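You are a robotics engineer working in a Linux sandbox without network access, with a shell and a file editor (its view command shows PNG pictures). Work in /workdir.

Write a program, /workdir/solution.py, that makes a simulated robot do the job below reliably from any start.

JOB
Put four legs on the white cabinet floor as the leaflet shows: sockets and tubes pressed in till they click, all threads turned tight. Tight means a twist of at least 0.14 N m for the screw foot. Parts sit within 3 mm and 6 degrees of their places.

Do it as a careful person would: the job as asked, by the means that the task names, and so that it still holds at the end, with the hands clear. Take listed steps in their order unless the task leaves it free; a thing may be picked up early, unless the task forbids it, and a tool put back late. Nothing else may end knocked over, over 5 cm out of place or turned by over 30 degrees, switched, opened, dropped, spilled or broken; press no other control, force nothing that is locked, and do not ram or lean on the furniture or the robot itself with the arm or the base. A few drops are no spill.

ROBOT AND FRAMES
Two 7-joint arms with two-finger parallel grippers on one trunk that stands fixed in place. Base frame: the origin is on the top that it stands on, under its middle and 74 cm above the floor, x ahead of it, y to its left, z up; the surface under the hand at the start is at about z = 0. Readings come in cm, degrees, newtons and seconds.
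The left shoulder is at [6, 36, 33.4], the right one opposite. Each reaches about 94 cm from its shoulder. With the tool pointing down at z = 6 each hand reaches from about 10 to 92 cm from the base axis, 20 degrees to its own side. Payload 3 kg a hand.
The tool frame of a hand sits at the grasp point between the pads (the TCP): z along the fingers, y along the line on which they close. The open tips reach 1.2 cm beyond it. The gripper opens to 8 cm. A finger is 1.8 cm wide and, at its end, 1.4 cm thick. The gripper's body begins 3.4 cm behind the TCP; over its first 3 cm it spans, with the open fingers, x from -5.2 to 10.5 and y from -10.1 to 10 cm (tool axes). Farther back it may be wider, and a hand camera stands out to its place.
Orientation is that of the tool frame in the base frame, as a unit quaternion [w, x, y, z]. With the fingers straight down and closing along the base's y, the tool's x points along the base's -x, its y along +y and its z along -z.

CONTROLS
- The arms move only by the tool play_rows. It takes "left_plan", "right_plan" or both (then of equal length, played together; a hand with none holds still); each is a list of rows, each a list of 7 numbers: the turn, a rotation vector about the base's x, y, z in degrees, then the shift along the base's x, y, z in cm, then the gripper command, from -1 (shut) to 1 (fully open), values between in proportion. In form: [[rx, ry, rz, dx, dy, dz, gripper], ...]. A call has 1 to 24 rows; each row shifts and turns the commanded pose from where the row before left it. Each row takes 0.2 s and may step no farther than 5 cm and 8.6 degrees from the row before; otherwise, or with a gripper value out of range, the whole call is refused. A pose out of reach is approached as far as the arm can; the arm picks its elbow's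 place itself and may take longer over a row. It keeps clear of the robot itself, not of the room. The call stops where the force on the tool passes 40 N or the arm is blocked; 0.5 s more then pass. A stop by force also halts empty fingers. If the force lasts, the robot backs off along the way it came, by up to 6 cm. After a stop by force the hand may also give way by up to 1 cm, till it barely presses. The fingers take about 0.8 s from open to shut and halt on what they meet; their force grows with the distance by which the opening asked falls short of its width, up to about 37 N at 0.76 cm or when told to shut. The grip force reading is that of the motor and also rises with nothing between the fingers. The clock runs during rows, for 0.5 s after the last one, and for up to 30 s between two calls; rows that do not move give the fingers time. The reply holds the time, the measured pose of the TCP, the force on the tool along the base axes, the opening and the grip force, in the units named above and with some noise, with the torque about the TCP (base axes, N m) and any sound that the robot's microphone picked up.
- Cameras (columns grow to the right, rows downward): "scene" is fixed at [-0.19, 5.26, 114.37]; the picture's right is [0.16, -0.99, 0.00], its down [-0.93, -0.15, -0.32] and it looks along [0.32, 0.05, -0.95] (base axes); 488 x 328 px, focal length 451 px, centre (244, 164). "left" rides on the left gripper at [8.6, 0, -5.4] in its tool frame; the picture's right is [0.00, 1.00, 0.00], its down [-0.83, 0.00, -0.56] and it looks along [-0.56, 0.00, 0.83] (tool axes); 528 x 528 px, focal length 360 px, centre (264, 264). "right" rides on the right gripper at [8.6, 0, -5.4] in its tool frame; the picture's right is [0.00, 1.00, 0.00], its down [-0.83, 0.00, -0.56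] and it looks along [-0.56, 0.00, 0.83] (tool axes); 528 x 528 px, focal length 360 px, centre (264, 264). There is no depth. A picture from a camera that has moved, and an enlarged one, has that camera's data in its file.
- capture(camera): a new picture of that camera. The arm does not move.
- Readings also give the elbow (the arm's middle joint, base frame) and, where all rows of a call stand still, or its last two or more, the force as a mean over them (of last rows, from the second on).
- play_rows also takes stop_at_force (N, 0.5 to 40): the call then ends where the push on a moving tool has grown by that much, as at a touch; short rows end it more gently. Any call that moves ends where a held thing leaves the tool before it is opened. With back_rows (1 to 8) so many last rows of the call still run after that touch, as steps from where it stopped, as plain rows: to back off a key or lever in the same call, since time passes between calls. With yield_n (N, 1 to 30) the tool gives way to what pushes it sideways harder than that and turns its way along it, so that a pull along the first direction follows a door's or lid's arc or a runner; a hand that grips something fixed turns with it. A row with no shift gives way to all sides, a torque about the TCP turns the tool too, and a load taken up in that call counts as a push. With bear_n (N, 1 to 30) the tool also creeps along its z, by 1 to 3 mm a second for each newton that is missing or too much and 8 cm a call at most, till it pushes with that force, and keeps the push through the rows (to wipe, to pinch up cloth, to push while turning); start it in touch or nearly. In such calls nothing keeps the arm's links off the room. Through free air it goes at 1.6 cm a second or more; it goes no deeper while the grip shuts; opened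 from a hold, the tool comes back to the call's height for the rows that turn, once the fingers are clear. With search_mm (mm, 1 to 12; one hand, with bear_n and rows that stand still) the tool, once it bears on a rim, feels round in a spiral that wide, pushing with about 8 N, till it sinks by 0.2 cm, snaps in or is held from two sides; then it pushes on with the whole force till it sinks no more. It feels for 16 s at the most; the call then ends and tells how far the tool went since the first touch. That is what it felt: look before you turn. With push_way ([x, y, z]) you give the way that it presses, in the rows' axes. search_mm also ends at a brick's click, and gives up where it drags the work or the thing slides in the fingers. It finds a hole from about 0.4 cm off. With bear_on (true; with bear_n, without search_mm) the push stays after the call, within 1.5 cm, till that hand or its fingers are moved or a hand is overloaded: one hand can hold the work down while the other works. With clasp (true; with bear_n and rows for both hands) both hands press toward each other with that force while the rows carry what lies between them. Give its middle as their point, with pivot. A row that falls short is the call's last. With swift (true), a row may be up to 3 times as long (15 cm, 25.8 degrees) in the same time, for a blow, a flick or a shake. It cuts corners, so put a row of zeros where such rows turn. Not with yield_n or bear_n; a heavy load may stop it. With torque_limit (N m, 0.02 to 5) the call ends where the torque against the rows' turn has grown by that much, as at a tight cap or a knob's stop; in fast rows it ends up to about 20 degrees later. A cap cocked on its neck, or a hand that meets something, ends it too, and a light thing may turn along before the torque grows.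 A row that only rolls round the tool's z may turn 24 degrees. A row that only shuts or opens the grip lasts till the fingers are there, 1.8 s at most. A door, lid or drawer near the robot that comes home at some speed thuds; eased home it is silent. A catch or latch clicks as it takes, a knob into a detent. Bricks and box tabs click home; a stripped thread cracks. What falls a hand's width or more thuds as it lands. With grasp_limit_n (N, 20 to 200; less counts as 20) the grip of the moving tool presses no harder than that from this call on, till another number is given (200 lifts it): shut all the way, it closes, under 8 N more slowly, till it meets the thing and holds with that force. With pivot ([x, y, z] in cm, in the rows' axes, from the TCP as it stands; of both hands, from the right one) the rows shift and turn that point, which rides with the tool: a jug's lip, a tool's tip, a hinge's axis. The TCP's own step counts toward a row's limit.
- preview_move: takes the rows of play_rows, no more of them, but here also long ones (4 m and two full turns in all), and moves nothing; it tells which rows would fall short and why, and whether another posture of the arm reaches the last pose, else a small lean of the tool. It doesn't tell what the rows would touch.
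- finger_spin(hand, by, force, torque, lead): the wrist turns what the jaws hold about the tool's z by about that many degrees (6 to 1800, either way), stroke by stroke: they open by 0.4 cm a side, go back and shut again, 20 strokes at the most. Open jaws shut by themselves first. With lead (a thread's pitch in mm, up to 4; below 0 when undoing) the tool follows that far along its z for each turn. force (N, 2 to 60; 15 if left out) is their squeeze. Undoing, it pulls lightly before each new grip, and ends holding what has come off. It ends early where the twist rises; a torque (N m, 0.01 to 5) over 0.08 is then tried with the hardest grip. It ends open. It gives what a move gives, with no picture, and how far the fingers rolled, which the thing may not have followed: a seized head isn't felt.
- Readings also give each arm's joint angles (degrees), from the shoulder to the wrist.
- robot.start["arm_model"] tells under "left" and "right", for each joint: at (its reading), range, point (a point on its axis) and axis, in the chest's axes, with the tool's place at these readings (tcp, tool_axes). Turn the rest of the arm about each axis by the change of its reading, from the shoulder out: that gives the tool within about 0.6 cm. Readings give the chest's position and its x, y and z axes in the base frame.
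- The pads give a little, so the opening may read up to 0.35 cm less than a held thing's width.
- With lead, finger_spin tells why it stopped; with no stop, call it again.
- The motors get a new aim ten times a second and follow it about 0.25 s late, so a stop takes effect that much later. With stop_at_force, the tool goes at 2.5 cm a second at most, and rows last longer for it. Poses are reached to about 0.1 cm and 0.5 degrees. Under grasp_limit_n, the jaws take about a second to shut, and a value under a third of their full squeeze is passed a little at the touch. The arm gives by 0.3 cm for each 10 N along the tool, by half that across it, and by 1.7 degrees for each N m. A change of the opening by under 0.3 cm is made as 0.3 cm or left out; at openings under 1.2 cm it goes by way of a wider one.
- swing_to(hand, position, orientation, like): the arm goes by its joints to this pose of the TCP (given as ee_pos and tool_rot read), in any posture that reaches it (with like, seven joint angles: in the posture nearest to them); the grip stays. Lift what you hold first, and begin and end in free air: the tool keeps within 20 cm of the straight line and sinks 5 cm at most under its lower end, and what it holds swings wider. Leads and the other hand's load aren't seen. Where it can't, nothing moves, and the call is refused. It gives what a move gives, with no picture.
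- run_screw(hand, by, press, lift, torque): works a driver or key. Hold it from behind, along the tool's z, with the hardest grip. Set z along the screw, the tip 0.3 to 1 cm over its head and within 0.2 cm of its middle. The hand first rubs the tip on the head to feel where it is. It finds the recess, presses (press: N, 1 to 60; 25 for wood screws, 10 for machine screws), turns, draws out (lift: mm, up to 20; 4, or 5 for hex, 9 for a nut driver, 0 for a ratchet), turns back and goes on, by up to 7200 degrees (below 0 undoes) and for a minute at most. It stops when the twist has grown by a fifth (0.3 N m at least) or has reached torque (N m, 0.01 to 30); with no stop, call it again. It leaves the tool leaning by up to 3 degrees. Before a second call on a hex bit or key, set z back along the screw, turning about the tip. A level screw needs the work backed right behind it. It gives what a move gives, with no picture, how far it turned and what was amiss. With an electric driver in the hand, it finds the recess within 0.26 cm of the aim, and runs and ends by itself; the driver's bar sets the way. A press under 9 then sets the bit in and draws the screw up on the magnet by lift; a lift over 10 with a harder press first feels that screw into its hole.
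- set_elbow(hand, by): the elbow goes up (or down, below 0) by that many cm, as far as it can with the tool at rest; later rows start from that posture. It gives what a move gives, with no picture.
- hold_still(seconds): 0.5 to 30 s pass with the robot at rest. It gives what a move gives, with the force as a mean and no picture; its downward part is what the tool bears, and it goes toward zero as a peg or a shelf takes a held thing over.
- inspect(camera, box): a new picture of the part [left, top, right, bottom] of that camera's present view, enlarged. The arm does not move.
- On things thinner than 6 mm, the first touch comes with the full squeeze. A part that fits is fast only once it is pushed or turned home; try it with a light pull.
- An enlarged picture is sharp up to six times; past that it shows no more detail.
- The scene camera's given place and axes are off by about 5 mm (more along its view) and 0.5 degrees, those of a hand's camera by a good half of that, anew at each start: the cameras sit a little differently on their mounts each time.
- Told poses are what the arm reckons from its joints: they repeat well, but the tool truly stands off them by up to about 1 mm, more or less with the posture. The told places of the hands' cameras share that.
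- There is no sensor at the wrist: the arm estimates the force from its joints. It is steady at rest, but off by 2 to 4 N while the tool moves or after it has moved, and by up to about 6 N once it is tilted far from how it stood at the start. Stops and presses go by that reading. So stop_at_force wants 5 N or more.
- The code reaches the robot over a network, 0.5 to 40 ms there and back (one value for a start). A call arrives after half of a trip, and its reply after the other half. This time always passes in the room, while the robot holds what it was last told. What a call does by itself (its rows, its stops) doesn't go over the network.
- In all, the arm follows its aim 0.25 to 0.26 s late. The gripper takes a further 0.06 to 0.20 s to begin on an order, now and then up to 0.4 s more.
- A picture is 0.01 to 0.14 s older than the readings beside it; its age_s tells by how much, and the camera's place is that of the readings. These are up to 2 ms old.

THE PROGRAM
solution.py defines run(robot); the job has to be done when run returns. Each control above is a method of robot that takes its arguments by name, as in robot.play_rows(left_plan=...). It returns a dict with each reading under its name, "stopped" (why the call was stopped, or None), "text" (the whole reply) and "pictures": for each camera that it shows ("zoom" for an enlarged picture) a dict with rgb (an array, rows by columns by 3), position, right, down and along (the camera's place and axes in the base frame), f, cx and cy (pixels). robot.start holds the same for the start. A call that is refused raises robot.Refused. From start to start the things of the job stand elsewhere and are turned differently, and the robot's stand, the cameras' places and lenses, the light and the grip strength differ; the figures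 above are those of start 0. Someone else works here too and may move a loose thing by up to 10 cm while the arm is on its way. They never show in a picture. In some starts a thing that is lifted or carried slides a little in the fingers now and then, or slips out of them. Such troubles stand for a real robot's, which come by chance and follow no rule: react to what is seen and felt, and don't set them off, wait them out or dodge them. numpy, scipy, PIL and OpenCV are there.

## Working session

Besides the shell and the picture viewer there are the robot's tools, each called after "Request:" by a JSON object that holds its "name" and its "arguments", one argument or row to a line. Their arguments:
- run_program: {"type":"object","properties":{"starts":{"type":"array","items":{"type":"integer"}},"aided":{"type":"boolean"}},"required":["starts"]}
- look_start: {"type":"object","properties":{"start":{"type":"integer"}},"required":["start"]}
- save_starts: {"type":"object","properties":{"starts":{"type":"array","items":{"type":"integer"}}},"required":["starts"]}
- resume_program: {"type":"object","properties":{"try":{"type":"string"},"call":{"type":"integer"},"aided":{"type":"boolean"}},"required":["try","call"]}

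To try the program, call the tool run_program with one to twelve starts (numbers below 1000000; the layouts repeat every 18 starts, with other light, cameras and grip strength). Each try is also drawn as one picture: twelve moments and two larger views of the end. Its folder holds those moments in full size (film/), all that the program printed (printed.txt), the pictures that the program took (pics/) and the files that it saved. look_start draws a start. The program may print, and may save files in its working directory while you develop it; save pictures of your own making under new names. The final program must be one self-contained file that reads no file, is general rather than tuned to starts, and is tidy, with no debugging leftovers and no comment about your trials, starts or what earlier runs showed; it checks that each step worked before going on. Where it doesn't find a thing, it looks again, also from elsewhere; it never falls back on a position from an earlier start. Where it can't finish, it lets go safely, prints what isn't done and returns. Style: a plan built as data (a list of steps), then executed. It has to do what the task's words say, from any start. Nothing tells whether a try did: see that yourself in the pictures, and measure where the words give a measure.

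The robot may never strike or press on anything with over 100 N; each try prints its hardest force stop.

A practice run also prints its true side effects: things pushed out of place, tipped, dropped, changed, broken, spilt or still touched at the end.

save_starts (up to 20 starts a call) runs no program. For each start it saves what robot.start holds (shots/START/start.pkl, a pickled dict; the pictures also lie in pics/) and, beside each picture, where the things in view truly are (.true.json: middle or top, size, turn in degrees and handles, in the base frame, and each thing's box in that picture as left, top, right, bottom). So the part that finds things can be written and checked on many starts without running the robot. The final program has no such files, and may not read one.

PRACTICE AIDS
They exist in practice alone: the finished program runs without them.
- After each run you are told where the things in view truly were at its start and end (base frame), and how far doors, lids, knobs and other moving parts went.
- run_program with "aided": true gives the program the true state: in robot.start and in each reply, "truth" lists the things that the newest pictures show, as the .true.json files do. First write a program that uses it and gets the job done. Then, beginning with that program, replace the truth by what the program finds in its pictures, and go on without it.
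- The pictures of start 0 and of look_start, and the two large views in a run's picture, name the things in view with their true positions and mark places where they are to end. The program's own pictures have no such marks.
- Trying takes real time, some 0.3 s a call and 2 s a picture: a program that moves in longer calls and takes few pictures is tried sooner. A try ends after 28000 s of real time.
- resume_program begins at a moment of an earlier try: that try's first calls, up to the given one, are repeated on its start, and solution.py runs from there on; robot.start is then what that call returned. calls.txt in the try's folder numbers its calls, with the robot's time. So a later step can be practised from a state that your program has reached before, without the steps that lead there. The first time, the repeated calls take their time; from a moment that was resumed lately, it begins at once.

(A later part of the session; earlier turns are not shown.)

```bash
cd /workdir && cat src/a_geometry.py src/b_kit.py src/c_body.py
```

```text
"""Put four legs (socket, tube, screw foot) on the white cabinet floor.

The hand cameras find the floor by its holes and the loose parts by their outlines. Every
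grasp and every path is planned against that picture of the table, and every step is checked
by sight, sound or touch before the next one begins.

Lengths are in cm and angles in degrees. A pose is a 4 x 4 matrix in the base frame.
"""
import contextlib
import functools
import itertools
from dataclasses import dataclass, field

import cv2
import numpy as np
from scipy.optimize import least_squares
from scipy.sparse.csgraph import dijkstra
from scipy.spatial.distance import cdist
from scipy.spatial.transform import Rotation


class Setback(Exception):
    """A step did not work out; it may be tried again after a fresh look."""


# --------------------------------------------------------------------------------------------
# Geometry
# --------------------------------------------------------------------------------------------

X, Y, UP = np.eye(3)
TOOL_DOWN = np.diag([-1.0, 1.0, -1.0])


def length(vectors):
    return np.linalg.norm(vectors, axis=-1)


def unit(vectors):
    return vectors / np.maximum(length(vectors), 1e-9)[..., None]


def combine(*choices):
    """Every combination of some choices, as one flat array for each of them."""
    return [grid.ravel() for grid in np.meshgrid(*choices)]


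def turn(axis, degrees):
    """Rotation matrices about a unit axis, one for each angle."""
    angle = np.radians(degrees)[..., None, None]
    cross = np.cross(np.eye(3), axis)
    return np.eye(3) + np.sin(angle) * cross + (1 - np.cos(angle)) * (cross @ cross)


def pose(position=(0, 0, 0), rotation=np.eye(3)):
    position = np.asarray(position, float)
    result = np.zeros(np.broadcast_shapes(position.shape[:-1], rotation.shape[:-2]) + (4, 4))
    result[..., :3, :3], result[..., :3, 3], result[..., 3, 3] = rotation, position, 1
    return result


def nudge(six):
    """The pose given by a shift (cm) and a rotation vector (radians)."""
    return pose(six[:3], Rotation.from_rotvec(six[3:]).as_matrix())


def shifted(poses, shift):
    return pose(poses[..., :3, 3] + shift, poses[..., :3, :3])


def place_points(poses, points):
    return points @ np.swapaxes(poses[..., :3, :3], -1, -2) + poses[..., None, :3, 3]


def difference(start, end):
    """Shift (cm) and rotation vector (degrees) that lead from one pose to another."""
    rotation = end[..., :3, :3] @ np.swapaxes(start[..., :3, :3], -1, -2)
    return (end[..., :3, 3] - start[..., :3, 3],
            Rotation.from_matrix(rotation).as_rotvec(degrees=True))


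def angle_between(a, b):
    return np.degrees(np.arccos(np.clip(np.sum(unit(a) * unit(b), axis=-1), -1, 1)))


def tilt_of(poses):
    return angle_between(poses[..., :3, 2], UP)


def frame_from(first, second):
    """The rotation whose x is the first direction and whose y lies toward the second."""
    x = unit(first)
    z = unit(np.cross(x, second))
    return np.stack(np.broadcast_arrays(x, np.cross(z, x), z), axis=-1)


def tool_rotation(yaw=0.0, pitch=0.0, roll=0.0):
    """Fingers down, then leaning; at a positive pitch the camera's side of the hand is up."""
    return turn(UP, yaw) @ turn(X, roll) @ turn(Y, pitch) @ TOOL_DOWN


class Solid:
    """A box with rounded upright edges; fully rounded, it is a cylinder."""

    def __init__(self, where, half, rounding=0.0):
        self.pose, self.half, self.rounding = where, np.asarray(half, float), rounding
        reach = np.abs(where[:3, :3]) @ self.half
        self.low, self.high = where[:3, 3] - reach, where[:3, 3] + reach

    def moved(self, by):
        return Solid(by @ self.pose, self.half, self.rounding)

    def distance(self, points):
        x, y, z = (np.abs((points - self.pose[:3, 3]) @ self.pose[:3, :3]) - self.half).T
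        x, y = x + self.rounding, y + self.rounding
        side = (np.hypot(np.maximum(x, 0), np.maximum(y, 0))
                + np.minimum(np.maximum(x, y), 0) - self.rounding)
        return (np.hypot(np.maximum(side, 0), np.maximum(z, 0))
                + np.minimum(np.maximum(side, z), 0)).T

    def blocks(self, points, eye):
        """Whether the solid stands between each point and an eye."""
        start = self.pose[:3, :3].T @ (points - self.pose[:3, 3]).T
        way = self.pose[:3, :3].T @ (eye - points).T + 1e-9
        middles, spans = -start / way, np.abs((self.half[:, None] - 0.03) / way)
        enter, leave = (middles - spans).max(0, initial=0), (middles + spans).min(0, initial=1)
        nearest = np.clip(-np.sum(start[:2] * way[:2], 0) / np.sum(way[:2] ** 2, 0), enter, leave)
        radius = np.hypot(*self.half[:2] - self.rounding) + self.rounding - 0.03
        return (enter < leave) & (np.hypot(*start[:2] + nearest * way[:2]) < radius)

    def outline(self, spacing):
        """Points round the cross-section and their outward normals, in the solid's frame."""
        inner = self.half[:2] - self.rounding
        count = max(2, round(self.rounding * np.pi / 2 / spacing))
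        corner = (np.arange(count) + 0.5) * 90 / count
        points, normals = [], []
        for quarter, sign in enumerate(([1, 1], [-1, 1], [-1, -1], [1, -1])):
            arc = turn(UP, 90 * quarter + corner)[:, :2, 0]
            if self.rounding:
                points.append(inner * sign + self.rounding * arc)
                normals.append(arc)
            out, along = turn(UP, 90.0 * quarter)[:2, :2].T
            steps = int(np.ceil(2 * inner[1 - quarter % 2] / spacing))
            offsets = ((np.arange(steps) + 0.5) * 2 / max(steps, 1) - 1) * inner[1 - quarter % 2]
            points.append(out * self.half[:2] + offsets[:, None] * along)
            normals.append(np.tile(out, (steps, 1)))
        return [np.pad(np.concatenate(rows), ((0, 0), (0, 1))) for rows in (points, normals)]

    def rims(self, spacing=0.5):
        """Points round both end faces: enough to span the solid."""
        ring = (self.outline(spacing)[0] if self.rounding else
                np.array([[1, 1, 0], [1, -1, 0], [-1, 1, 0], [-1, -1, 0]]) * self.half)
        end = UP * self.half
        return place_points(self.pose, np.concatenate([ring + end, ring - end]))

    def skin(self, spacing):
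        """Points all over the surface of a plain box."""
        steps = [np.linspace(-1, 1, int(np.ceil(2 * h / spacing)) + 1) for h in self.half]
        grid = np.array(list(itertools.product(*steps)))
        return place_points(self.pose, grid[np.abs(grid).max(1) == 1] * self.half)


def box(xs, ys, zs, rounding=0.0):
    spans = np.array([xs, ys, zs], float)
    return Solid(pose(spans.mean(1)), np.abs(spans[:, 1] - spans[:, 0]) / 2, rounding)


def cylinder(radius, zs, x=0.0, y=0.0):
    return box((x - radius, x + radius), (y - radius, y + radius), zs, radius)


def clearance(solids, points, reach=4.0):
    """Distance of each point from the nearest solid, counted up to the reach."""
    flat = points.reshape(-1, 3)
    gaps = np.full(len(flat), float(reach))
    x, y, z = np.ascontiguousarray(flat.T)
    low, high = flat.min(0, initial=1e3) - reach, flat.max(0, initial=-1e3) + reach
    for solid in solids:
        if (solid.low > high).any() or (solid.high < low).any():
            continue
        (x0, y0, z0), (x1, y1, z1) = solid.low - reach, solid.high + reach
        near = np.flatnonzero((x > x0) & (x < x1) & (y > y0) & (y < y1) & (z > z0) & (z < z1))
        gaps[near] = np.minimum(gaps[near], solid.distance(flat[near]))
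    return gaps.reshape(points.shape[:-1])


def ball_gaps(points, centres, radii):
    """Distance of each point from the nearest of some balls."""
    squared = (np.sum(points ** 2, -1)[..., :, None] + np.sum(centres ** 2, -1)[..., None, :]
               - 2 * points @ np.swapaxes(centres, -1, -2))
    return (np.sqrt(np.maximum(squared, 0)) - radii).min(-1)


# --------------------------------------------------------------------------------------------
# The kit
# --------------------------------------------------------------------------------------------

EDGE_SPACING = 0.3


@dataclass(eq=False)
class Kind:
    """The shape of a part. Its origin is its middle; z points up once it is fitted."""
    name: str
    solids: list
    mouths: list = field(default_factory=list)      # (radius, z) of rims round its hollows
    bore: float = 0.0       # radius of a hole right through it
    ribs: list = field(default_factory=list)        # in the fingers' way, but hard to see
    grips: list = field(default_factory=list)       # (width, x, z, cost) where the pads may hold it
    pinches: list = field(default_factory=list)     # (width, z, radius) for holding it end to end
    rests: tuple = ()       # tilts about its x at which it lies still on a flat top
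    round: bool = True      # it fits at any turn about its z; else at two, half a turn apart
    dark: bool = True       # its colour tells it from what it lies on
    snaps: bool = True      # it clicks as it goes home
    seat: float = 0.0       # height of its middle over the floor's top when it is home
    entry: float = 0.0      # it meets the mouth of its place this far above home
    loose: float = 0.0      # and slides in without force until this far above home
    push: float = 0.0       # N with which the hand bears on it as it goes in

    def __post_init__(self):
        self.points = np.concatenate([solid.rims(1.0) for solid in self.solids])
        self.edges = [edges_of(solid) for solid in self.solids]
        for radius, z in self.mouths:
            self.edges.append(edges_of(cylinder(radius, (z - 0.01, z)))[:, -1:])


def edges_of(solid):
    """Rings round a solid from end to end, as points and the normals of its side there."""
    ring, normals = solid.outline(EDGE_SPACING)
    heights = np.linspace(-1, 1, int(2 * solid.half[2] / EDGE_SPACING) + 2) * solid.half[2]
    order = np.argsort(np.arctan2(ring[:, 1], ring[:, 0]))
    points = ring[order] + heights[:, None, None] * UP + solid.pose[:3, 3]
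    return np.stack(np.broadcast_arrays(points, normals[order]))


def socket_rib(angle):
    sloping = pose(rotation=turn(UP, angle)) @ pose((2.2, 0, 0), turn(Y, 50.0))
    return box((-1.1, 1.1), (-0.15, 0.15), (-0.4, 0.4)).moved(sloping)


SOCKET = Kind('socket',
              [box((-4.16, 4.16), (-2.65, 2.65), (-1.05, -0.59), 0.8), cylinder(1.95, (-0.59, 2.0)),
               cylinder(0.46, (-2.07, -1.07), x=3.2), cylinder(0.46, (-2.07, -1.07), x=-3.2)],
              mouths=[(1.5, 2.0)], ribs=[socket_rib(a) for a in (25.0, -25.0, 155.0, -155.0)],
              grips=[(3.9, 0, 0.9, 0), (3.9, 0, 1.4, 0.4), (3.9, 0, 1.8, 1.5),
                     (5.3, 0, -0.8, 2), (0.9, 3.2, -2.25, 3), (0.9, -3.2, -2.25, 3)],
              pinches=[(3.05, 0.5, 1.7)], rests=(0, 25, 104, 180), round=False,
              seat=1.07, entry=1.0, loose=0.12, push=30)
TUBE = Kind('tube', [cylinder(1.72, (-1.92, 4.05)), cylinder(1.5, (-4.04, -1.92))],
            mouths=[(1.08, 4.06), (1.0, -4.0)], bore=1.08,
            grips=[(3.4, 0, z, abs(z - 1) / 5) for z in (-1, 0, 1, 2, 3.1)] + [(3.0, 0, -3.2, 1)],
            rests=(0, 90, 180), seat=5.0, entry=2.1, loose=0.12, push=30)
FOOT = Kind('foot', [cylinder(2.52, (0.86, 2.25)), cylinder(1.02, (-2.21, 0.86))],
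            mouths=[(2.0, 2.26)],
            grips=[(5.1, 0, 1.5, 0), (2.0, 0, -0.7, 0.3), (2.0, 0, -1.4, 0.8)],
            rests=(0, 64, 90, 180), snaps=False, seat=8.42, entry=2.85, loose=1.2, push=9)
KINDS = (SOCKET, TUBE, FOOT)
THREAD_PITCH = 0.3
TIGHTENING_TORQUE = 0.35    # N m: over the 0.14 asked for by more than the reading's doubt

LEAFLET = Kind('leaflet', [
    box((-0.1, 0.1), (-21, 21), (-28.2, 0)).moved(pose((0, 0, 26.5), turn(Y, lean)))
    for lean in (20.0, -20.0)] + [box((-9.7, 9.7), (-21, 21), (-0.1, 0.2))])

# The floor's frame has its origin in the middle of its top face.
BOARD_HEIGHT, FLOOR_HEIGHT = 1.5, 3.3
LEGS = {'far right': np.array([7.5, -11.5, 0]), 'far left': np.array([7.5, 11.5, 0]),
        'near left': np.array([-7.5, 11.5, 0]), 'near right': np.array([-7.5, -11.5, 0])}
LEG_PLACES = np.array(list(LEGS.values()))
HOLES = np.concatenate([LEG_PLACES - 3.2 * X, LEG_PLACES + 3.2 * X])
HOLE_RADIUS = 0.48
FLOOR = box((-13.2, 13.2), (-16.5, 16.5), (-9, 0))
BOARD = box((-14.7, 18.3), (-43, 43), (-9, BOARD_HEIGHT - FLOOR_HEIGHT))
HOLDERS = [box((x - long / 2, x + long / 2), (y - wide / 2, y + wide / 2), (-1.8, top))
           for x, long, wide, top in [(-5.7, 9, 4.2, -0.5), (4.3, 4.6, 4.6, -0.6),
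                                      (13, 4.2, 4.2, 0.2)]
           for y in (-35, -24.5, 24.5, 35)]
BRACKETS = [box((x * 10.2, x * 14.2), (y * 13.5, y * 17.5), (-1.8, -0.7))
            for x in (-1, 1) for y in (-1, 1)]


@dataclass(eq=False)
class Part:
    """One piece of the kit, where it is thought to be."""
    kind: Kind
    pose: np.ndarray
    fitted: bool = False    # it stands in its place on the floor
    quality: float = 0.0    # how well the pictures bear out its pose
    layings: int = 0        # how often it has been laid down in the open

    @property
    def middle(self):
        return self.pose[:3, 3]

    @property
    def tip(self):
        """The middle of the end that goes in first."""
        return self.middle + self.kind.points[:, 2].min() * self.pose[:3, 2]

    def solids(self):
        return [solid.moved(self.pose) for solid in self.kind.solids + self.kind.ribs]

# --------------------------------------------------------------------------------------------
# The robot's body
# --------------------------------------------------------------------------------------------

TABLE = box((-200, 200), (-200, 200), (-50, 0))
CAMERA_POST = [cylinder(4.8, (0, 9)), box((-12.7, 7.4), (-2.7, 2.7), (8.8, 11.3)),
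               cylinder(1.8, (0, 105)).moved(pose((-0.3, 0, 11), turn(Y, -12.7)))]
CAMERA_MOUNT = pose((8.6, 0, -5.4), np.array([Y, unit(np.array([-0.827, 0, -0.562])),
                                              unit(np.array([-0.562, 0, 0.827]))]).T)
HOUSING = box((-2.1, 2.1), (-10.1, 10.1), (-11, -3.4))
PLUG = box((-5.2, -2.9), (-1.7, 1.7), (-8.3, -4.5))
CAMERA = box((-1.5, 1.5), (-1.2, 1.2), (-2.4, 0)).moved(CAMERA_MOUNT)
PALM = np.concatenate([HOUSING.skin(2.3), PLUG.skin(2.0), CAMERA.skin(1.6),
                       np.linspace((3, 0, -9), (8, 0, -7), 4)])
FINGERTIP = np.array([(x * (0.9 if z < 1.1 else 0.55), y, z) for x in (-1, -0.5, 0, 0.5, 1)
                      for y in (0, 0.7, 1.4) for z in (1.2, 0.85, 0.15, -0.6)])
FINGER_SHANK = np.array([(x, y, z) for x in (-1.1, 0, 1.1) for y, z in (
    (1.8, -1.4), (2.4, -2.4), (2.4, -3.3), (1.1, -1.5), (0.9, -2.4))])
HAND_OUTLINE = np.concatenate([HOUSING.skin(5.1), PLUG.rims(), CAMERA.rims(),
                               np.linspace((0, -5.4, 1), (0, 5.4, 1), 5)])
HAND_BALLS = np.array([(0, y, -7, 4.2) for y in np.linspace(-7.5, 7.5, 5)]
                      + [(0, y, -1, 2.6) for y in np.linspace(-4.5, 4.5, 4)]
                      + [(-3.5, 0, -6.4, 3), (5, 0, -8, 2.5), (9.2, 0, -6.6, 2.5)])
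PAD_MIDDLE = 0.3            # how far the pads' middle lies beyond the TCP
EMPTY_OPENING = 0.4         # no part is as thin as this


def finger_solids(opening):
    return [solid for side in (-1, 1) for solid in (
        box((-0.95, 0.95), side * (opening / 2 + np.array([0, 1.5])), (-0.7, 1.25)),
        box((-1.15, 1.15), side * (opening / 2 + np.array([0.6, 2.0])), (-1.6, -0.6)),
        box((-1.2, 1.2), side * (opening / 2 + np.array([0.9, 2.6])), (-3.5, -1.6)))]


def finger_points(opening):
    """Points on both fingers in the tool frame, for one opening or for many."""
    outward = np.multiply.outer(opening, Y / 2)[..., None, :]
    finger = np.concatenate([FINGERTIP, FINGER_SHANK]) + outward
    return np.concatenate([finger, finger * [1, -1, 1]], axis=-2)


def base_solids(shoulder):
    """The fixed foot of an arm."""
    solids = [cylinder(7.5, (0, 6)), cylinder(6.6, (6, 14)), box((-15.5, 1), (-9.6, 9.6), (0, 1.5)),
              box((-15.5, 0), (-8.4, 8.4), (0, 5)), box((-15.5, 0), (-7.2, 7.2), (0, 11))]
    return [solid.moved(pose(shoulder * [1, 1, 0])) for solid in solids]


class Chain:
    """Kinematics and bulk of one arm."""

    # Its balls: up to the elbow, up to the wrist, from the shoulder on, from the wrist on.
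    TRUNK, LIMB, MOVING, WRIST = slice(17), slice(26), slice(8, None), slice(26, None)

    def __init__(self, model, chest):
        self.low, self.high = np.array(model['range']).T
        self.axes, self.points = unit(np.array(model['axis'])), np.array(model['point']) + chest
        rotation = Rotation.from_matrix(np.array(model['tool_axes']).T).as_matrix()
        self.tool = pose(np.array(model['tcp']) + chest, rotation)
        self.tool, self.points, axes = self.forward(-np.array(model['at']))
        self.axes = np.round(axes)
        self.shoulder = self.points[1]
        self.side = np.sign(self.shoulder[1])

    def forward(self, joints):
        """The tool's pose, and a point on each joint's axis with that axis."""
        rotation, shift, points, axes = np.eye(3), np.zeros(joints.shape[:-1] + (3,)), [], []
        for index, (point, axis) in enumerate(zip(self.points, self.axes)):
            points.append(rotation @ point + shift)
            rotation = rotation @ turn(axis, joints[..., index])
            axes.append(rotation @ axis)
            shift = points[-1] - rotation @ point
        return pose(shift, rotation) @ self.tool, np.stack(points, -2), np.stack(axes, -2)

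    def margin(self, joints):
        return np.minimum(joints - self.low, self.high - joints)

    def postures(self, tools, step=8.0, least_margin=5.0):
        """Joint angles that reach each tool pose, and the index of the pose that each reaches.

        With the last joint given, the wrist's place fixes the elbow's angle, and the forearm
        has to stand at a right angle to the sixth axis: that leaves four closed-form answers.
        """
        spins = np.arange(self.low[6] + least_margin + 1, self.high[6] - least_margin, step)
        which, last = combine(np.arange(len(tools)), spins)
        hand = tools[which] @ np.linalg.inv(self.tool)
        link6 = hand[:, :3, :3] @ turn(self.axes[6], -last)
        flange = place_points(hand, self.points[6:])[:, 0]
        span = flange + link6 @ (self.points[5] - self.points[6]) - self.shoulder
        upper, lower = self.points[3] - self.shoulder, self.points[5] - self.points[3]
        cosine = ((np.sum(span ** 2, 1) - upper @ upper - lower @ lower)
                  / (2 * length(upper) * length(lower)))
        elbow = np.degrees(np.arccos(np.clip(cosine, -1, 1))) + angle_between(upper, lower)
        bend = turn(self.axes[3], elbow)
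        rest_span, rest_forearm = upper + bend @ lower, bend @ UP
        sixth = link6 @ self.axes[5]
        frame = frame_from(span, sixth)
        along = np.sum(unit(rest_span) * rest_forearm, 1)
        across = -along * np.sum(sixth * frame[..., 0], 1) / np.sum(sixth * frame[..., 1], 1)
        aside = 1 - along ** 2 - across ** 2
        found = []
        for sign, lean in itertools.product((1, -1), repeat=2):
            local = np.stack([along, across, sign * np.sqrt(np.maximum(aside, 0))], 1)
            forearm = np.einsum('nij,nj->ni', frame, local)
            arm = frame_from(span, forearm) @ np.swapaxes(frame_from(rest_span, rest_forearm), 1, 2)
            wrist = np.swapaxes(arm @ bend, 1, 2) @ link6
            joints = np.degrees(np.stack([
                np.arctan2(lean * arm[:, 1, 2], lean * arm[:, 0, 2]),
                lean * np.arccos(np.clip(arm[:, 2, 2], -1, 1)),
                np.arctan2(lean * arm[:, 2, 1], -lean * arm[:, 2, 0]), np.zeros(len(arm)),
                np.arctan2(-wrist[:, 0, 1], wrist[:, 1, 1]),
                np.arctan2(-wrist[:, 2, 0], wrist[:, 2, 2]), np.zeros(len(arm))], 1))
            joints *= self.axes.sum(1)
            joints[:, 3], joints[:, 6] = elbow, last
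            good = (np.abs(cosine) < 1) & (aside > 0) & (self.margin(joints).min(1) > least_margin)
            found.append((joints[good], which[good]))
        return [np.concatenate(column) for column in zip(*found)]

    def jacobian(self, joints):
        tool, points, axes = self.forward(joints)
        levers = np.cross(axes, tool[..., None, :3, 3] - points) / 40
        return tool, np.swapaxes(np.concatenate([levers, axes], -1), -1, -2)

    def follow(self, joints, goals, steps=6):
        """The postures that straight rows lead through, and how far they end from the goals."""
        start = self.forward(joints)[0]
        shift, rotation = difference(start, goals)
        path = []
        for share in np.minimum(np.arange(1, steps + 2) / steps, 1):
            turned = Rotation.from_rotvec(share * rotation, degrees=True).as_matrix()
            tool, jacobian = self.jacobian(joints)
            aim = pose(start[:, :3, 3] + share * shift, turned @ start[:, :3, :3])
            to_go = difference(tool, aim)
            error = np.concatenate([to_go[0] / 40, np.radians(to_go[1])], 1)[..., None]
            flipped = np.swapaxes(jacobian, 1, 2)
            change = flipped @ np.linalg.solve(jacobian @ flipped + 1e-4 * np.eye(6), error)
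            joints = joints + np.degrees(change[..., 0])
            path.append(joints)
        return np.stack(path, 1), length(difference(self.forward(joints)[0], goals)[0])

    def balls(self, joints):
        """The tool's pose, and centres and radii of balls that cover the links."""
        tool, points, axes = self.forward(joints)
        shoulder, upper_end, elbow, wrist = (points[..., i, :] for i in (1, 2, 3, 5))
        forearm = axes[..., 4, :] * self.axes[4, 2]
        plate = -self.side * axes[..., 5, :] * self.axes[5, 1]
        tcp, sideways, ahead = (tool[..., :3, i] for i in (3, 1, 2))
        links = [
            (shoulder - 18 * UP, shoulder - 5 * UP, 5.8, 4),
            (shoulder - 7 * axes[..., 1, :], shoulder + 7 * axes[..., 1, :], 6.2, 4),
            (0.8 * shoulder + 0.2 * upper_end, 0.25 * shoulder + 0.75 * upper_end, 6.3, 5),
            (elbow - 5.5 * axes[..., 3, :], elbow + 5.5 * axes[..., 3, :], 6.2, 4),
            (wrist - 33 * forearm, wrist - 22 * forearm, 6.2, 3),
            (wrist - 19 * forearm + 3 * plate, wrist - 4 * forearm + 8 * plate, 5.0, 6),
            (wrist - plate, wrist + 7.5 * plate, 5.6, 3),
            (tcp - 24.5 * ahead, tcp - 13 * ahead, 4.9, 4),
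            (tcp - 12.5 * ahead - 7.5 * sideways, tcp - 12.5 * ahead + 7.5 * sideways, 2.4, 6)]
        starts, ends, radii, counts = zip(*links)
        centres = [np.linspace(*link, axis=-2) for link in zip(starts, ends, counts)]
        return tool, np.concatenate(centres, -2), np.repeat(radii, counts)

    def apart(self, joints, other_joints):
        """How far the links stand from each other in two postures, at the most."""
        return length(self.balls(joints)[1] - self.balls(other_joints)[1]).max()
```

```bash
cd /workdir && cat src/e_sight.py src/f_parts.py
```

```text
# --------------------------------------------------------------------------------------------
# Pictures
# --------------------------------------------------------------------------------------------

LEVELS = 4096       # what is worked out from a picture is kept in whole numbers, to save memory


class View:
    """A picture from a hand's camera, with what of the robot stood before it."""

    def __init__(self, picture, arm, other):
        axes = np.array([picture[name] for name in ('right', 'down', 'along')], float).T
        self.arm, self.tool = arm, arm.tool
        self.told = pose(picture['position'], Rotation.from_matrix(axes).as_matrix())
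        self.focal, self.centre = picture['f'], np.array([picture['cx'], picture['cy']]) - 0.5
        self.rgb = np.asarray(picture['rgb'], np.uint8)
        self.fingers = [solid.moved(arm.tool) for solid in finger_solids(arm.opening)]
        own = [values[Chain.LIMB] for values in arm.bulk(arm.joints)]
        self.links = [np.concatenate(pair) for pair in zip(own, other.bulk(other.joints))]
        self.bases = arm.base + other.base + CAMERA_POST
        self.colours = self.rating = self.filling = self.telling = None

    @property
    def pose(self):
        return self.told @ self.arm.camera_error

    @property
    def eye(self):
        return self.pose[:3, 3]

    def project(self, points):
        camera = self.pose
        local = (points - camera[:3, 3]) @ camera[:3, :3]
        return self.centre + self.focal * local[..., :2] / np.maximum(local[..., 2:], 0.5)

    def rays(self, pixels):
        aside, ahead = (pixels - self.centre) / self.focal, np.ones_like(pixels[..., :1])
        return np.concatenate([aside, ahead], -1) @ self.pose[:3, :3].T

    def spots(self, height, step):
        """Where the rays through every so many pixels meet a level plane."""
        rows, columns = (np.arange((step - 1) / 2, size, step) for size in self.rgb.shape[:2])
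        rays = self.rays(np.stack(np.meshgrid(columns, rows), -1))
        return self.eye + rays * (height - self.eye[2]) / np.minimum(rays[..., 2:], -1e-3)

    def window(self, reach):
        """The size in pixels of a square that reaches about so many cm from its middle."""
        return (int(reach * self.focal / self.eye[2]) * 2 + 1,) * 2

    def shows(self, point, border=0):
        """Whether a point lies in the picture, with nothing of the robot before it."""
        pixel = self.project(point)
        return (np.all((pixel > border) & (pixel < self.rgb.shape[1::-1] - np.array(border)))
                and not self.blocked(point[None])[0])

    def blocked(self, points, solids=()):
        """Whether the robot or one of some solids stands before each point."""
        centres, radii = self.links
        along = unit(points - self.eye) @ (centres - self.eye).T
        in_line = np.sum((centres - self.eye) ** 2, 1) - along ** 2 < radii ** 2
        nearer = (along > 0) & (along < length(points - self.eye)[:, None])
        return ((in_line & nearer).any(1)
                | hidden(points, self.eye, [*self.fingers, *self.bases, *solids]))

    def rate_pixels(self, floor, bench=TABLE, leaflet=()):
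        """Rate each pixel: 1 on a part, -1 on what parts lie on, 0 where there is no telling.

        The parts are grey or black. Bench, board and holders are warm or green, though less
        so where sunlight bleaches them. The sunlit board throws its warm colour on the parts
        near it. On the white floor, a part is what is dark.
        """
        level = np.abs((self.spots(floor[2, 3], 1) - floor[:3, 3]) @ floor[:3, :2])
        on_floor, on_board = ((level < solid.high[:2]).all(2) for solid in (FLOOR, BOARD))
        colours = cv2.GaussianBlur(self.rgb / np.float32(self.arm.white), (0, 0), 0.7)
        smooth = cv2.GaussianBlur(colours, (0, 0), 0.8)
        light = smooth.mean(2)
        red, green, blue = np.log(smooth + 0.045).transpose(2, 0, 1)
        warmth = red - blue + np.maximum(green - (red + blue) / 2, 0)
        sunlit = np.float32(on_board & ~on_floor & (light > 1.1))
        glare = np.minimum(1, 4 * cv2.blur(sunlit, self.window(3)))
        warmth -= glare * np.interp(light, [0.2, 0.55, 0.85, 1.2], [0.12, 0.17, 0.13, 0])
        rating = ((np.interp(light, [0.2, 0.55, 0.85, 1.1], [0.2, 0.11, 0, -0.04]) - warmth)
                  / np.interp(light, [0.2, 0.85], [0.1, 0.05]))
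        rating[on_floor] = (0.68 - light[on_floor]) / 0.18
        spots = self.spots(0, 4)
        points = spots.reshape(-1, 3)
        unclear = (bench.distance(points) > 0.01) | self.blocked(points, leaflet)
        unclear = cv2.dilate(unclear.reshape(spots.shape[:2]).astype(np.float32), np.ones((3, 3)))
        telling = 1 - cv2.resize(unclear, rating.shape[::-1])
        rating = np.clip(rating, -1, 1).astype(np.float32) * telling
        # Light from the ground tints a part's hollows, so dark gaps in a part count as filled.
        gap = np.ones(self.window(1.5))
        closed = cv2.morphologyEx(cv2.medianBlur(rating, 3), cv2.MORPH_CLOSE, gap)
        filling = np.where((light < 0.33) & (red - green < 0.12), closed * telling, rating)
        self.colours, self.rating, self.filling, self.telling = (
            np.round(LEVELS * np.minimum(image, 7)).astype(np.int16)
            for image in (colours, rating, filling, telling))

    def blue_at(self, pixels):
        """How bright some pixels are in blue, on a log scale, and whether they tell anything."""
        return np.log(sample(self.colours, pixels)[..., 2] + 0.05), sample(self.telling, pixels)


def hidden(points, eye, solids):
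    """Whether one of some solids stands between each point and an eye."""
    result = np.zeros(len(points), bool)
    if len(points):
        middle = points.mean(0)
        way, offsets = eye - middle, np.array([solid.pose[:3, 3] for solid in solids]) - middle
        aside = offsets - np.clip(offsets @ way / (way @ way), 0, 1)[:, None] * way
        gaps = length(aside) - length([solid.half for solid in solids])
        for index in np.flatnonzero(gaps < length(points - middle).max()):
            result |= solids[index].blocks(points, eye)
    return result


def sample(image, pixels):
    """The values of an image between its pixels; outside it they are 0."""
    flat = pixels.reshape(-1, 2).astype(np.float32)
    grid = np.resize(flat, (len(flat) // 1024 + 1, 1024, 2))
    values = cv2.remap(image, grid, None, cv2.INTER_LINEAR).astype(np.float32)
    values /= LEVELS if image.dtype == np.int16 else 1
    channels = image.shape[2:]
    return values.reshape(-1, *channels)[:len(flat)].reshape(pixels.shape[:-1] + channels)


def level_grid(xs, ys, height, spacing):
    return np.stack(np.meshgrid(np.arange(*xs, spacing), np.arange(*ys, spacing), [height],
                                indexing='ij'), -1)[:, :, 0]


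# --------------------------------------------------------------------------------------------
# Finding the floor, and how the cameras sit on the hands
# --------------------------------------------------------------------------------------------

def find_floor(view):
    """The floor's pose from the pattern of dark holes in a white face, or None."""
    grid = level_grid(*view.eye[:2, None] + [-40, 40], FLOOR_HEIGHT, 0.2)
    flat = sample(view.rgb, view.project(grid))[..., 2]
    around = cv2.morphologyEx(flat, cv2.MORPH_CLOSE, np.ones((9, 9)))
    dark = (flat < 0.6 * around) & (around > 0.5 * np.percentile(flat, 90))
    _, _, stats, middles = cv2.connectedComponentsWithStats(dark.astype(np.uint8))
    round_enough = (stats[:, 2:4].max(1) <= 7) & (stats[:, 4] >= 7)
    spots = grid[0, 0] + 0.2 * np.pad(middles[round_enough, ::-1], ((0, 0), (0, 1)))
    best, most = None, 5
    for first, second in zip(*np.nonzero(np.abs(cdist(spots, spots) - 23) < 0.7)):
        across = spots[second] - spots[first]
        rotation = frame_from(np.cross(across, UP), across)
        for hole in HOLES[HOLES[:, 1] < 0] if rotation[0, 0] > 0 else ():
            floor = pose(spots[first] - rotation @ hole, rotation)
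            count = np.sum(cdist(place_points(floor, HOLES), spots).min(1) < 0.6)
            if count > most:
                best, most = floor, count
    return best


def find_holes(view, floor, reach):
    """Those holes that a view shows plainly near where they are expected, and their pixels."""
    patch = level_grid(*[(-0.7 - reach, 0.71 + reach)] * 2, 0, 0.05)
    holes, pixels = [], []
    for hole in HOLES:
        grid = place_points(floor, hole + patch)
        flat = sample(view.rgb, view.project(grid))[..., 2]
        white = np.percentile(flat, 65) + 1
        darkness = np.clip((0.8 - flat / white) / 0.3, 0, 1)
        _, labels, stats, _ = cv2.connectedComponentsWithStats((darkness > 0).astype(np.uint8))
        for label, (left, top, width, height, area) in enumerate(stats):
            inside = 0 < left < len(flat) - width and 0 < top < len(flat) - height
            size = area * 0.05 ** 2 / (np.pi * HOLE_RADIUS ** 2)
            if label and inside and 0.7 < size < 1.9 and abs(width - height) < 4 and white > 60:
                weights = darkness * (labels == label)
                holes.append(hole)
                pixels.append(view.project(np.tensordot(weights, grid, 2) / weights.sum()))
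                break
    return np.reshape(holes, (-1, 3)), np.reshape(pixels, (-1, 2))


def calibrate(views, floor):
    """Fit the floor's pose and the cameras' errors to the holes; give the pose and the misfit."""
    arms = list(dict.fromkeys(view.arm for view in views))
    doubt = np.tile([0.3] * 3 + [np.radians(0.35)] * 3, len(arms))

    def misfit(values):
        for arm, six in zip(arms, values[3:].reshape(-1, 6)):
            arm.camera_error = nudge(six)
        fitted = floor @ nudge(np.array([*values[:2], 0, 0, 0, values[2]]))
        return fitted, np.concatenate([(view.project(place_points(fitted, holes)) - pixels).ravel()
                                       for view, (holes, pixels) in zip(views, seen)])

    def weighed(values):
        return np.append(misfit(values)[1] / 0.6, values[3:] / doubt)

    for reach in (0.9, 0.4):
        seen = [find_holes(view, floor, reach) for view in views]
        floor, errors = misfit(least_squares(weighed, np.zeros(3 + len(doubt)), loss='soft_l1').x)
    return floor, errors


def white_of(views, floor):
    """The colour that the floor's face has in some views."""
    points = place_points(floor, level_grid((-12, 12.1), (-15, 15.1), 0, 3).reshape(-1, 3))
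    colours = np.concatenate([sample(view.rgb, view.project(points))[~view.blocked(points)]
                              for view in views])
    return np.median(colours[colours.min(1) > 0], axis=0)


# --------------------------------------------------------------------------------------------
# Finding the leaflet and the edges of the bench
# --------------------------------------------------------------------------------------------

def find_leaflet(views, floor):
    """The leaflet's solids, from where the border of its near side stands out brightest."""
    sheet = LEAFLET.solids[0]
    foot = np.array([(0, y, -1) for y in np.linspace(-0.9, 0.9, 10)])
    ends = np.array([(0, y, z) for y in (-1, 1) for z in np.linspace(-0.9, 0, 6)])
    border = place_points(sheet.pose, np.concatenate([foot, ends]) * sheet.half)
    outward = np.concatenate([np.tile(-X, (len(foot), 1)), ends * Y])
    best = floor @ pose((BOARD.high[0] + 16, 0, -FLOOR_HEIGHT))
    for step, counts in ((1.5, (5, 16, 8)), (0.4, (4, 4, 4))):
        x, y, yaw = combine(*[np.arange(-count, count + 1) * step for count in counts])
        tried = best @ pose(np.stack([x, y, 0 * x], 1), turn(UP, 2 * yaw))
        lines = place_points(tried[:, None], np.array([border - step * outward,
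                                                       border + step * outward]))
        score = 0
        for view in views:
            blue, telling = view.blue_at(view.project(lines))
            rise = np.clip(blue[:, 0] - blue[:, 1], -0.5, 1)
            score = score + np.sum(rise * (telling > 0.5).all(1), axis=1)
        best = tried[np.argmax(score)]
    return [solid.moved(best) for solid in LEAFLET.solids]


def find_bench(views, floor):
    """The bench top: it ends where, beyond the board, its warm colour first gives way.

    Shade blurs that change, so each edge is put at the sharpest rise in blue close by.
    """
    grid = level_grid((-80, 80), (-80, 80), -FLOOR_HEIGHT, 0.5)
    places, totals, spans = grid[:, 0, 0], 0, []
    for view in views:
        pixels = view.project(place_points(floor, grid))
        blue, telling = view.blue_at(pixels)
        totals = totals + np.dstack([sample(view.rating, pixels), blue * telling, telling])
    for axis in (0, 1):
        along = np.abs(places) < BOARD.half[1 - axis] + 8
        rating, blue, count = np.compress(along, totals, 1 - axis).sum(1 - axis).T
        broad, sharp = (np.convolve(values / (count + 10), np.repeat([1, 0, -1], [n, 1, n]), 'same')
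                        for values, n in ((rating, 5), (rating / 2 + blue, 2)))
        for way, board_end in ((-1, BOARD.low[axis]), (1, BOARD.high[axis])):
            rise = way * broad * (way * (places - board_end) > 3)
            rough = places[rise >= 0.6 * rise.max()][::way][0]
            spans.append(places[np.argmax(way * sharp * (np.abs(places - rough) < 5))])
    return box(spans[:2], spans[2:], (-50, -FLOOR_HEIGHT)).moved(floor)


# --------------------------------------------------------------------------------------------
# Finding the parts
# --------------------------------------------------------------------------------------------

VOXEL = 0.5
LOOSE_DOUBT = np.array([1.0, 1.0, 1.0, 0.25, 0.25, 0.25])   # cm and radians


def visible_edges(kind, eye):
    """Points on the edges that an eye can see, each with its edge's direction and its outside."""
    found = []
    for points, normals in kind.edges:
        facing = np.sum((eye - points) * normals, axis=2)
        for level, way in ((-1, 1), (0, -1))[:len(points)]:
            end_on = way * (eye[2] - points[level, 0, 2]) > 0
            seen = end_on | (facing[level] > 0) & (len(points) > 1)
            ring, out = points[level, seen], normals[level, seen]
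            found.append((ring, np.cross(UP, out), out + way * UP))
        grazed = facing[0] * np.roll(facing[0], -1) < 0
        for first in np.flatnonzero(grazed) if len(points) > 2 else ():
            pair = [first, (first + 1) % facing.shape[1]]
            shares = np.abs(facing[0, pair[::-1]]) / np.abs(facing[0, pair]).sum()
            line, out = shares @ points[1:-1, pair], shares @ normals[1:-1, pair]
            found.append((line, np.tile(UP, (len(line), 1)), out))
    points, along, outside = (np.concatenate(column) for column in zip(*found))
    seen = ~hidden(points, eye, kind.solids + kind.ribs)
    if kind.bore and eye[2] > (top := kind.mouths[0][1]):
        at_top = points + (eye - points) * (top - points[:, 2:]) / (eye[2] - points[:, 2:])
        seen |= length([points[:, :2], at_top[:, :2]]).max(0) < kind.bore + 0.01
    return points[seen], along[seen], outside[seen]


class Outline:
    """The edges of a part as one view should show them."""

    def __init__(self, part, view, occluders):
        self.view = view
        eye = (view.eye - part.middle) @ part.pose[:3, :3]
        points, along, outside = visible_edges(part.kind, eye)
        across = unit(np.cross(along, points - eye))
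        across *= np.sign(np.sum(across * outside, 1, keepdims=True))
        placed = place_points(part.pose, points)
        pixels = view.project(placed)
        seen = (np.all((pixels > 3) & (pixels < np.array(view.rgb.shape[1::-1]) - 4), axis=1)
                & ~view.blocked(placed, occluders))
        self.points, self.across = points[seen], across[seen]
        self.lengths = EDGE_SPACING * length(np.cross(along, unit(points - eye)))[seen]
        beyond = eye + 2 * (self.points + 0.15 * self.across - eye)
        self.outer = ~hidden(beyond, eye, part.kind.solids)
        self.dark = self.outer & part.kind.dark
        self.scale = view.focal / length(eye)       # pixels to a cm

    def match(self, where, reach):
        """Seek each edge across its direction.

        The answer holds the normal of the plane through the eye and the edge that was found,
        how plain that edge is, how far off it lies, and whether it parts a part from ground.
        """
        view, points = self.view, place_points(where, self.points)
        across = self.across @ where[:3, :3].T
        pixels = view.project(points)
        ways = unit(view.project(points + 0.05 * across) - pixels)
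        pixel = max(1.0, self.scale / 25)
        count = int(np.ceil(2 * max(reach * self.scale / pixel, 1.5))) + 1
        offsets = pixel / 2 * np.arange(-count - 3, count + 4)
        lines = pixels[:, None] + offsets[:, None] * ways[:, None]
        colours, rating = sample(view.colours, lines), sample(view.rating, lines)
        contrast = (length(colours[:, 4:-2] - colours[:, 2:-4])
                    / np.sqrt(colours[:, 3:-3].mean(2) + 0.03))
        parting = np.clip((rating[:, :-6] - rating[:, 6:]) / 2, 0, 1) * self.dark[:, None]
        strength = (np.minimum(contrast, 0.3) + 0.3 * contrast) * (0.3 + parting) + 0.08 * parting
        offsets = offsets[3:-3]
        peaks = (strength[:, 1:-1] >= strength[:, :-2]) & (strength[:, 1:-1] > strength[:, 2:])
        liked = peaks * strength[:, 1:-1] * np.exp(-(offsets[1:-1] / offsets[-1]) ** 2)
        best, rows = np.argmax(liked, axis=1) + 1, np.arange(len(points))
        before, top, after = (strength[rows, best + step] for step in (-1, 0, 1))
        lean = np.clip((after - before) / (2 * top - before - after + 1e-6), -1, 1)
        found = offsets[best] + pixel / 4 * lean
        edge = pixels + found[:, None] * ways
        planes = unit(np.cross(view.rays(edge), view.rays(edge + ways[:, ::-1] * [1, -1])))
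        plain = np.clip(top / 0.1 - 0.15, 0, 1) * peaks[rows, best - 1]
        return planes, plain * np.where(self.outer, 1, 0.5), found / self.scale, parting[rows, best]


def fit(part, views, occluders, doubt=LOOSE_DOUBT, axes=np.eye(3), reaches=(0.8, 0.4, 0.2),
        by_colour=1.0):
    """The pose that lays a part's edges on those in the views, and how well it does (0 to 1).

    The doubt tells how far the present pose may be off, along and about the given axes. A round
    part keeps its turn about its own axis. The colour of the ground counts by the given share.
    """
    fitted, change = Part(part.kind, part.pose), np.zeros(6)
    occluders = [solid for solid in occluders if solid.distance(part.middle) < 14]
    for reach in reaches:
        outlines = [Outline(fitted, view, occluders) for view in views]
        outlines = [outline for outline in outlines if len(outline.points) > 10]
        if not outlines:
            return part.pose, 0.0
        for _ in range(3):
            spin = np.append(np.zeros(3), 1000 * part.kind.round * fitted.pose[:3, 2] @ axes)
            rows, gaps = [np.diag(1 / doubt), [spin]], [change / doubt, [0]]
            for outline in outlines:
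                planes, plain, off, _ = outline.match(fitted.pose, reach)
                points = place_points(fitted.pose, outline.points)
                noise = np.hypot(1 / outline.scale, 0.04)
                weights = np.sqrt(plain / 4 / (1 + (off / max(noise, reach / 3)) ** 2)) / noise
                levers = np.cross(points - fitted.middle, planes)
                rows.append(weights[:, None] * np.concatenate([planes @ axes, levers @ axes], 1))
                gaps.append(weights * np.sum(planes * (points - outline.view.eye), 1))
            step = -np.linalg.lstsq(np.concatenate(rows), np.concatenate(gaps))[0]
            change += step
            turned = Rotation.from_rotvec(axes @ step[3:]).as_matrix() @ fitted.pose[:3, :3]
            fitted.pose = pose(fitted.middle + axes @ step[:3], turned)
    return fitted.pose, agreement(fitted.pose, outlines, by_colour)


def best_fits(kind, views, occluders, starts, doubt, reaches, axes=np.eye(3)):
    """Fits by edges alone from each of some starts, the best first."""
    fits = [fit(Part(kind, start), views, occluders, doubt, axes, reaches, by_colour=0)
            for start in starts]
    return sorted(fits, key=lambda found: -found[1])


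def agreement(where, outlines, by_colour):
    """The share of a part's outer edge that the views bear out, with a bonus for inner edges."""
    support = total = 0
    for outline in outlines:
        _, plain, off, parting = outline.match(where, 0.2)
        pixels = outline.view.project(place_points(where, outline.points - 0.3 * outline.across))
        telling, inside = (sample(image, pixels) * by_colour
                           for image in (outline.view.telling, outline.view.filling))
        found = plain * np.exp(-(off / np.hypot(1.3 / outline.scale, 0.08)) ** 2)
        unclear = outline.outer * (by_colour - telling)
        weights = outline.scale * outline.lengths * (1 - 0.7 * unclear)
        outer = found * (1 - 0.6 * telling * (1 - parting)) + np.minimum(inside, 0) / 2
        support += weights @ np.where(outline.outer, outer, found - 0.06)
        total += weights @ outline.outer
    return support / (total + 30)


def unrest(part, furniture):
    """How far a part is from lying on something: afloat, or sunk into the bench or the board."""
    bulk = np.concatenate([solid.rims(1.0) for solid in part.kind.solids[:2]])
    afloat = clearance([TABLE, *furniture], place_points(part.pose, part.kind.points)).min()
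    sunk = -clearance([TABLE, *furniture[:2]], place_points(part.pose, bulk)).min()
    return max(afloat, sunk)


def grounded(part):
    """A part's pose, put right down on the bench or the board if it all but lies there.

    On the board the holders may bear it up a little, as they do with an upright part.
    """
    lowest = place_points(part.pose, part.kind.points)[:, 2].min()
    for level, doubt in ((0, 0.7), (BOARD_HEIGHT, 0.25 if tilt_of(part.pose) > 10 else 0)):
        if abs(lowest - level) < doubt:
            return shifted(part.pose, (level - lowest) * UP)
    return part.pose


def resting_rotations(kind, tilt):
    """The ways in which a part may be turned while it lies at some tilt, flat or propped up."""
    yaws = turn(UP, np.arange(0.0, 360, 15))
    if tilt % 180 == 0:
        return yaws[:1 if kind.round else 12] @ turn(X, tilt)
    spins = [0.0] if kind.round or tilt > 45 else [0.0, 60.0, 120.0]
    return (yaws[:, None] @ turn(X, tilt) @ turn(UP, spins)).reshape(-1, 3, 3)


def footprint(kind, rotation):
    """Voxels that a part fills, as many beside it that it leaves free, and its middle's height."""
    solids = [solid.moved(pose(rotation=rotation)) for solid in kind.solids]
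    lowest = (kind.points @ rotation[2]).min()
    steps = np.array(list(itertools.product(range(-11, 12), range(-11, 12), range(1, 17))))
    gaps = clearance(solids, steps * VOXEL + lowest * UP, reach=2).reshape(23, 23, 16)
    nearest, level = gaps.min(2).ravel(), gaps.argmin(2).ravel()
    columns = steps.reshape(-1, 16, 3)[np.arange(len(level)), level]
    filled = steps[np.abs(gaps.ravel() + 0.1) < 0.22]
    free = columns[np.abs(nearest - 0.75) < 0.25]
    return [rows[np.linspace(0, len(rows) - 1, 48).astype(int)] for rows in (filled, free)], -lowest


@functools.cache
def footprints(kind):
    """For each way of resting: its tilt, rotation, voxels, and the height of the part's middle."""
    rows = [(tilt, rotation, *footprint(kind, rotation))
            for tilt in kind.rests for rotation in resting_rotations(kind, tilt)]
    return [np.array(column) for column in zip(*rows)]


def carve(views, grid):
    """How surely each voxel is filled (-1 to 1): what two views look past is empty.

    Where many views tell, the most doubtful one is left out, for glare may mislead it.
    """
    lowest = np.ones((3,) + grid.shape[:-1], np.float32)
    count = np.zeros(grid.shape[:-1], np.float32)
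    for view in views:
        pixels = view.project(grid)
        telling = sample(view.telling, pixels)
        rating = sample(view.filling, pixels) + 1 - telling
        lowest = np.minimum(lowest, [rating, *np.maximum(rating, lowest[:2])])
        count += telling
    surely = np.select([count > 4.5, count > 2.5], [lowest[1:].mean(0), lowest[:2].mean(0)],
                       lowest[0])
    return np.minimum(surely, np.clip(count - 0.9, -0.3, 1))


def guesses(views, xs, ys):
    """Rough poses of parts that would fill what the views leave uncarved, the likeliest first."""
    rim = np.array([-11, 11]) * VOXEL
    plan = level_grid(xs + rim, ys + rim, 0, VOXEL).astype(np.float32)
    grid = plan[:, :, None] + (np.arange(24)[:, None] * VOXEL * UP).astype(np.float32)
    filled = np.concatenate([carve(views, slab) for slab in np.array_split(grid, 16)])
    solid_enough = cv2.blur(filled, (3, 3))[..., 2:14].max(2) > 0.3
    seeds = np.argwhere(solid_enough[11:-11, 11:-11]) + 11
    levels = np.round(np.array([0, BOARD_HEIGHT, FLOOR_HEIGHT]) / VOXEL).astype(int)
    seeds = np.array([(*seed, level) for seed in seeds for level in levels], int).reshape(-1, 3)
    strides = np.array(filled.strides) // filled.itemsize
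    places, starts, found = grid[tuple(seeds.T)], (seeds @ strides)[:, None, None], []
    for kind in KINDS if len(seeds) else ():
        tilts, rotations, voxels, heights = footprints(kind)
        scores = np.array([filled.ravel()[starts + shape @ strides].mean(2) @ [0.6, -0.4]
                           for shape in voxels])
        while (best := scores.max()) > 0.35:
            near = length((places - places[np.argmax(scores.max(0))])[:, :2]) < 3
            for tilt in np.repeat(kind.rests, 2):
                running = scores * np.outer(tilts == tilt, near)
                shape, seed = np.unravel_index(np.argmax(running), scores.shape)
                if tilts[shape] == tilt and near[seed] and scores[shape, seed] > best - 0.35:
                    where = pose(places[seed] + heights[shape] * UP, rotations[shape])
                    found.append(Part(kind, where, quality=scores[shape, seed]))
                scores[np.ix_((tilts == tilt) & alike(kind, rotations, rotations[shape]), near)] = 0
            scores[:, near] = 0
    return unbeaten(found, by=0.35, within=3.5)


def unbeaten(parts, by, within):
    """Those of some rival guesses that have no far better one close by."""
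    return [part for part in parts if not any(
        other.quality > part.quality + by and length(other.middle - part.middle) < within
        for other in parts)]


def alike(kind, rotations, other, within=33):
    """Whether a part looks much the same when turned in these ways as in another."""
    long_side = angle_between(rotations[..., 0], other[:, 0])
    return ((angle_between(rotations[..., 2], other[:, 2]) < within)
            & (kind.round | (np.minimum(long_side, 180 - long_side) < within)))


def overlap(part, other):
    """Whether two parts claim the same room, other than by standing one in the other."""
    apart = np.abs(part.middle - other.middle)
    if apart.max() > 10 or other.fitted and apart[:2].max() < 0.7 and apart[2] > 3:
        return False
    return any(clearance(two.solids(), place_points(one.pose, one.kind.points * 0.6)).min() < 0
               for one, two in ((part, other), (other, part)))


def find_parts(views, xs, ys, furniture, known=(), expected=()):
    """The parts that the views show within a rectangle, apart from some that are known."""
    occluders = furniture + [solid for part in known for solid in part.solids()]

    def refine(part, **options):
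        showing = sorted((view for view in views if view.shows(part.middle)),
                         key=lambda view: length(view.eye - part.middle))
        part.pose, quality = fit(part, showing[:4], occluders, **options)
        part.quality = quality - 0.3 * max(0, unrest(part, occluders) - 0.3)

    rough = guesses(views, xs, ys) + [Part(part.kind, part.pose) for part in expected]
    rough = [part for part in rough if all(length(part.middle - one.middle) >= 2 for one in known)]
    for part in rough:
        refine(part, reaches=(0.8,))
    rough = unbeaten(rough, by=0.3, within=3)
    for part in rough:
        refine(part, reaches=(0.5, 0.25))
    found = []
    for part in sorted(rough, key=lambda part: -part.quality):
        if part.quality > 0.25 and not any(overlap(part, other) for other in [*found, *known]):
            found.append(part)
    return found
```

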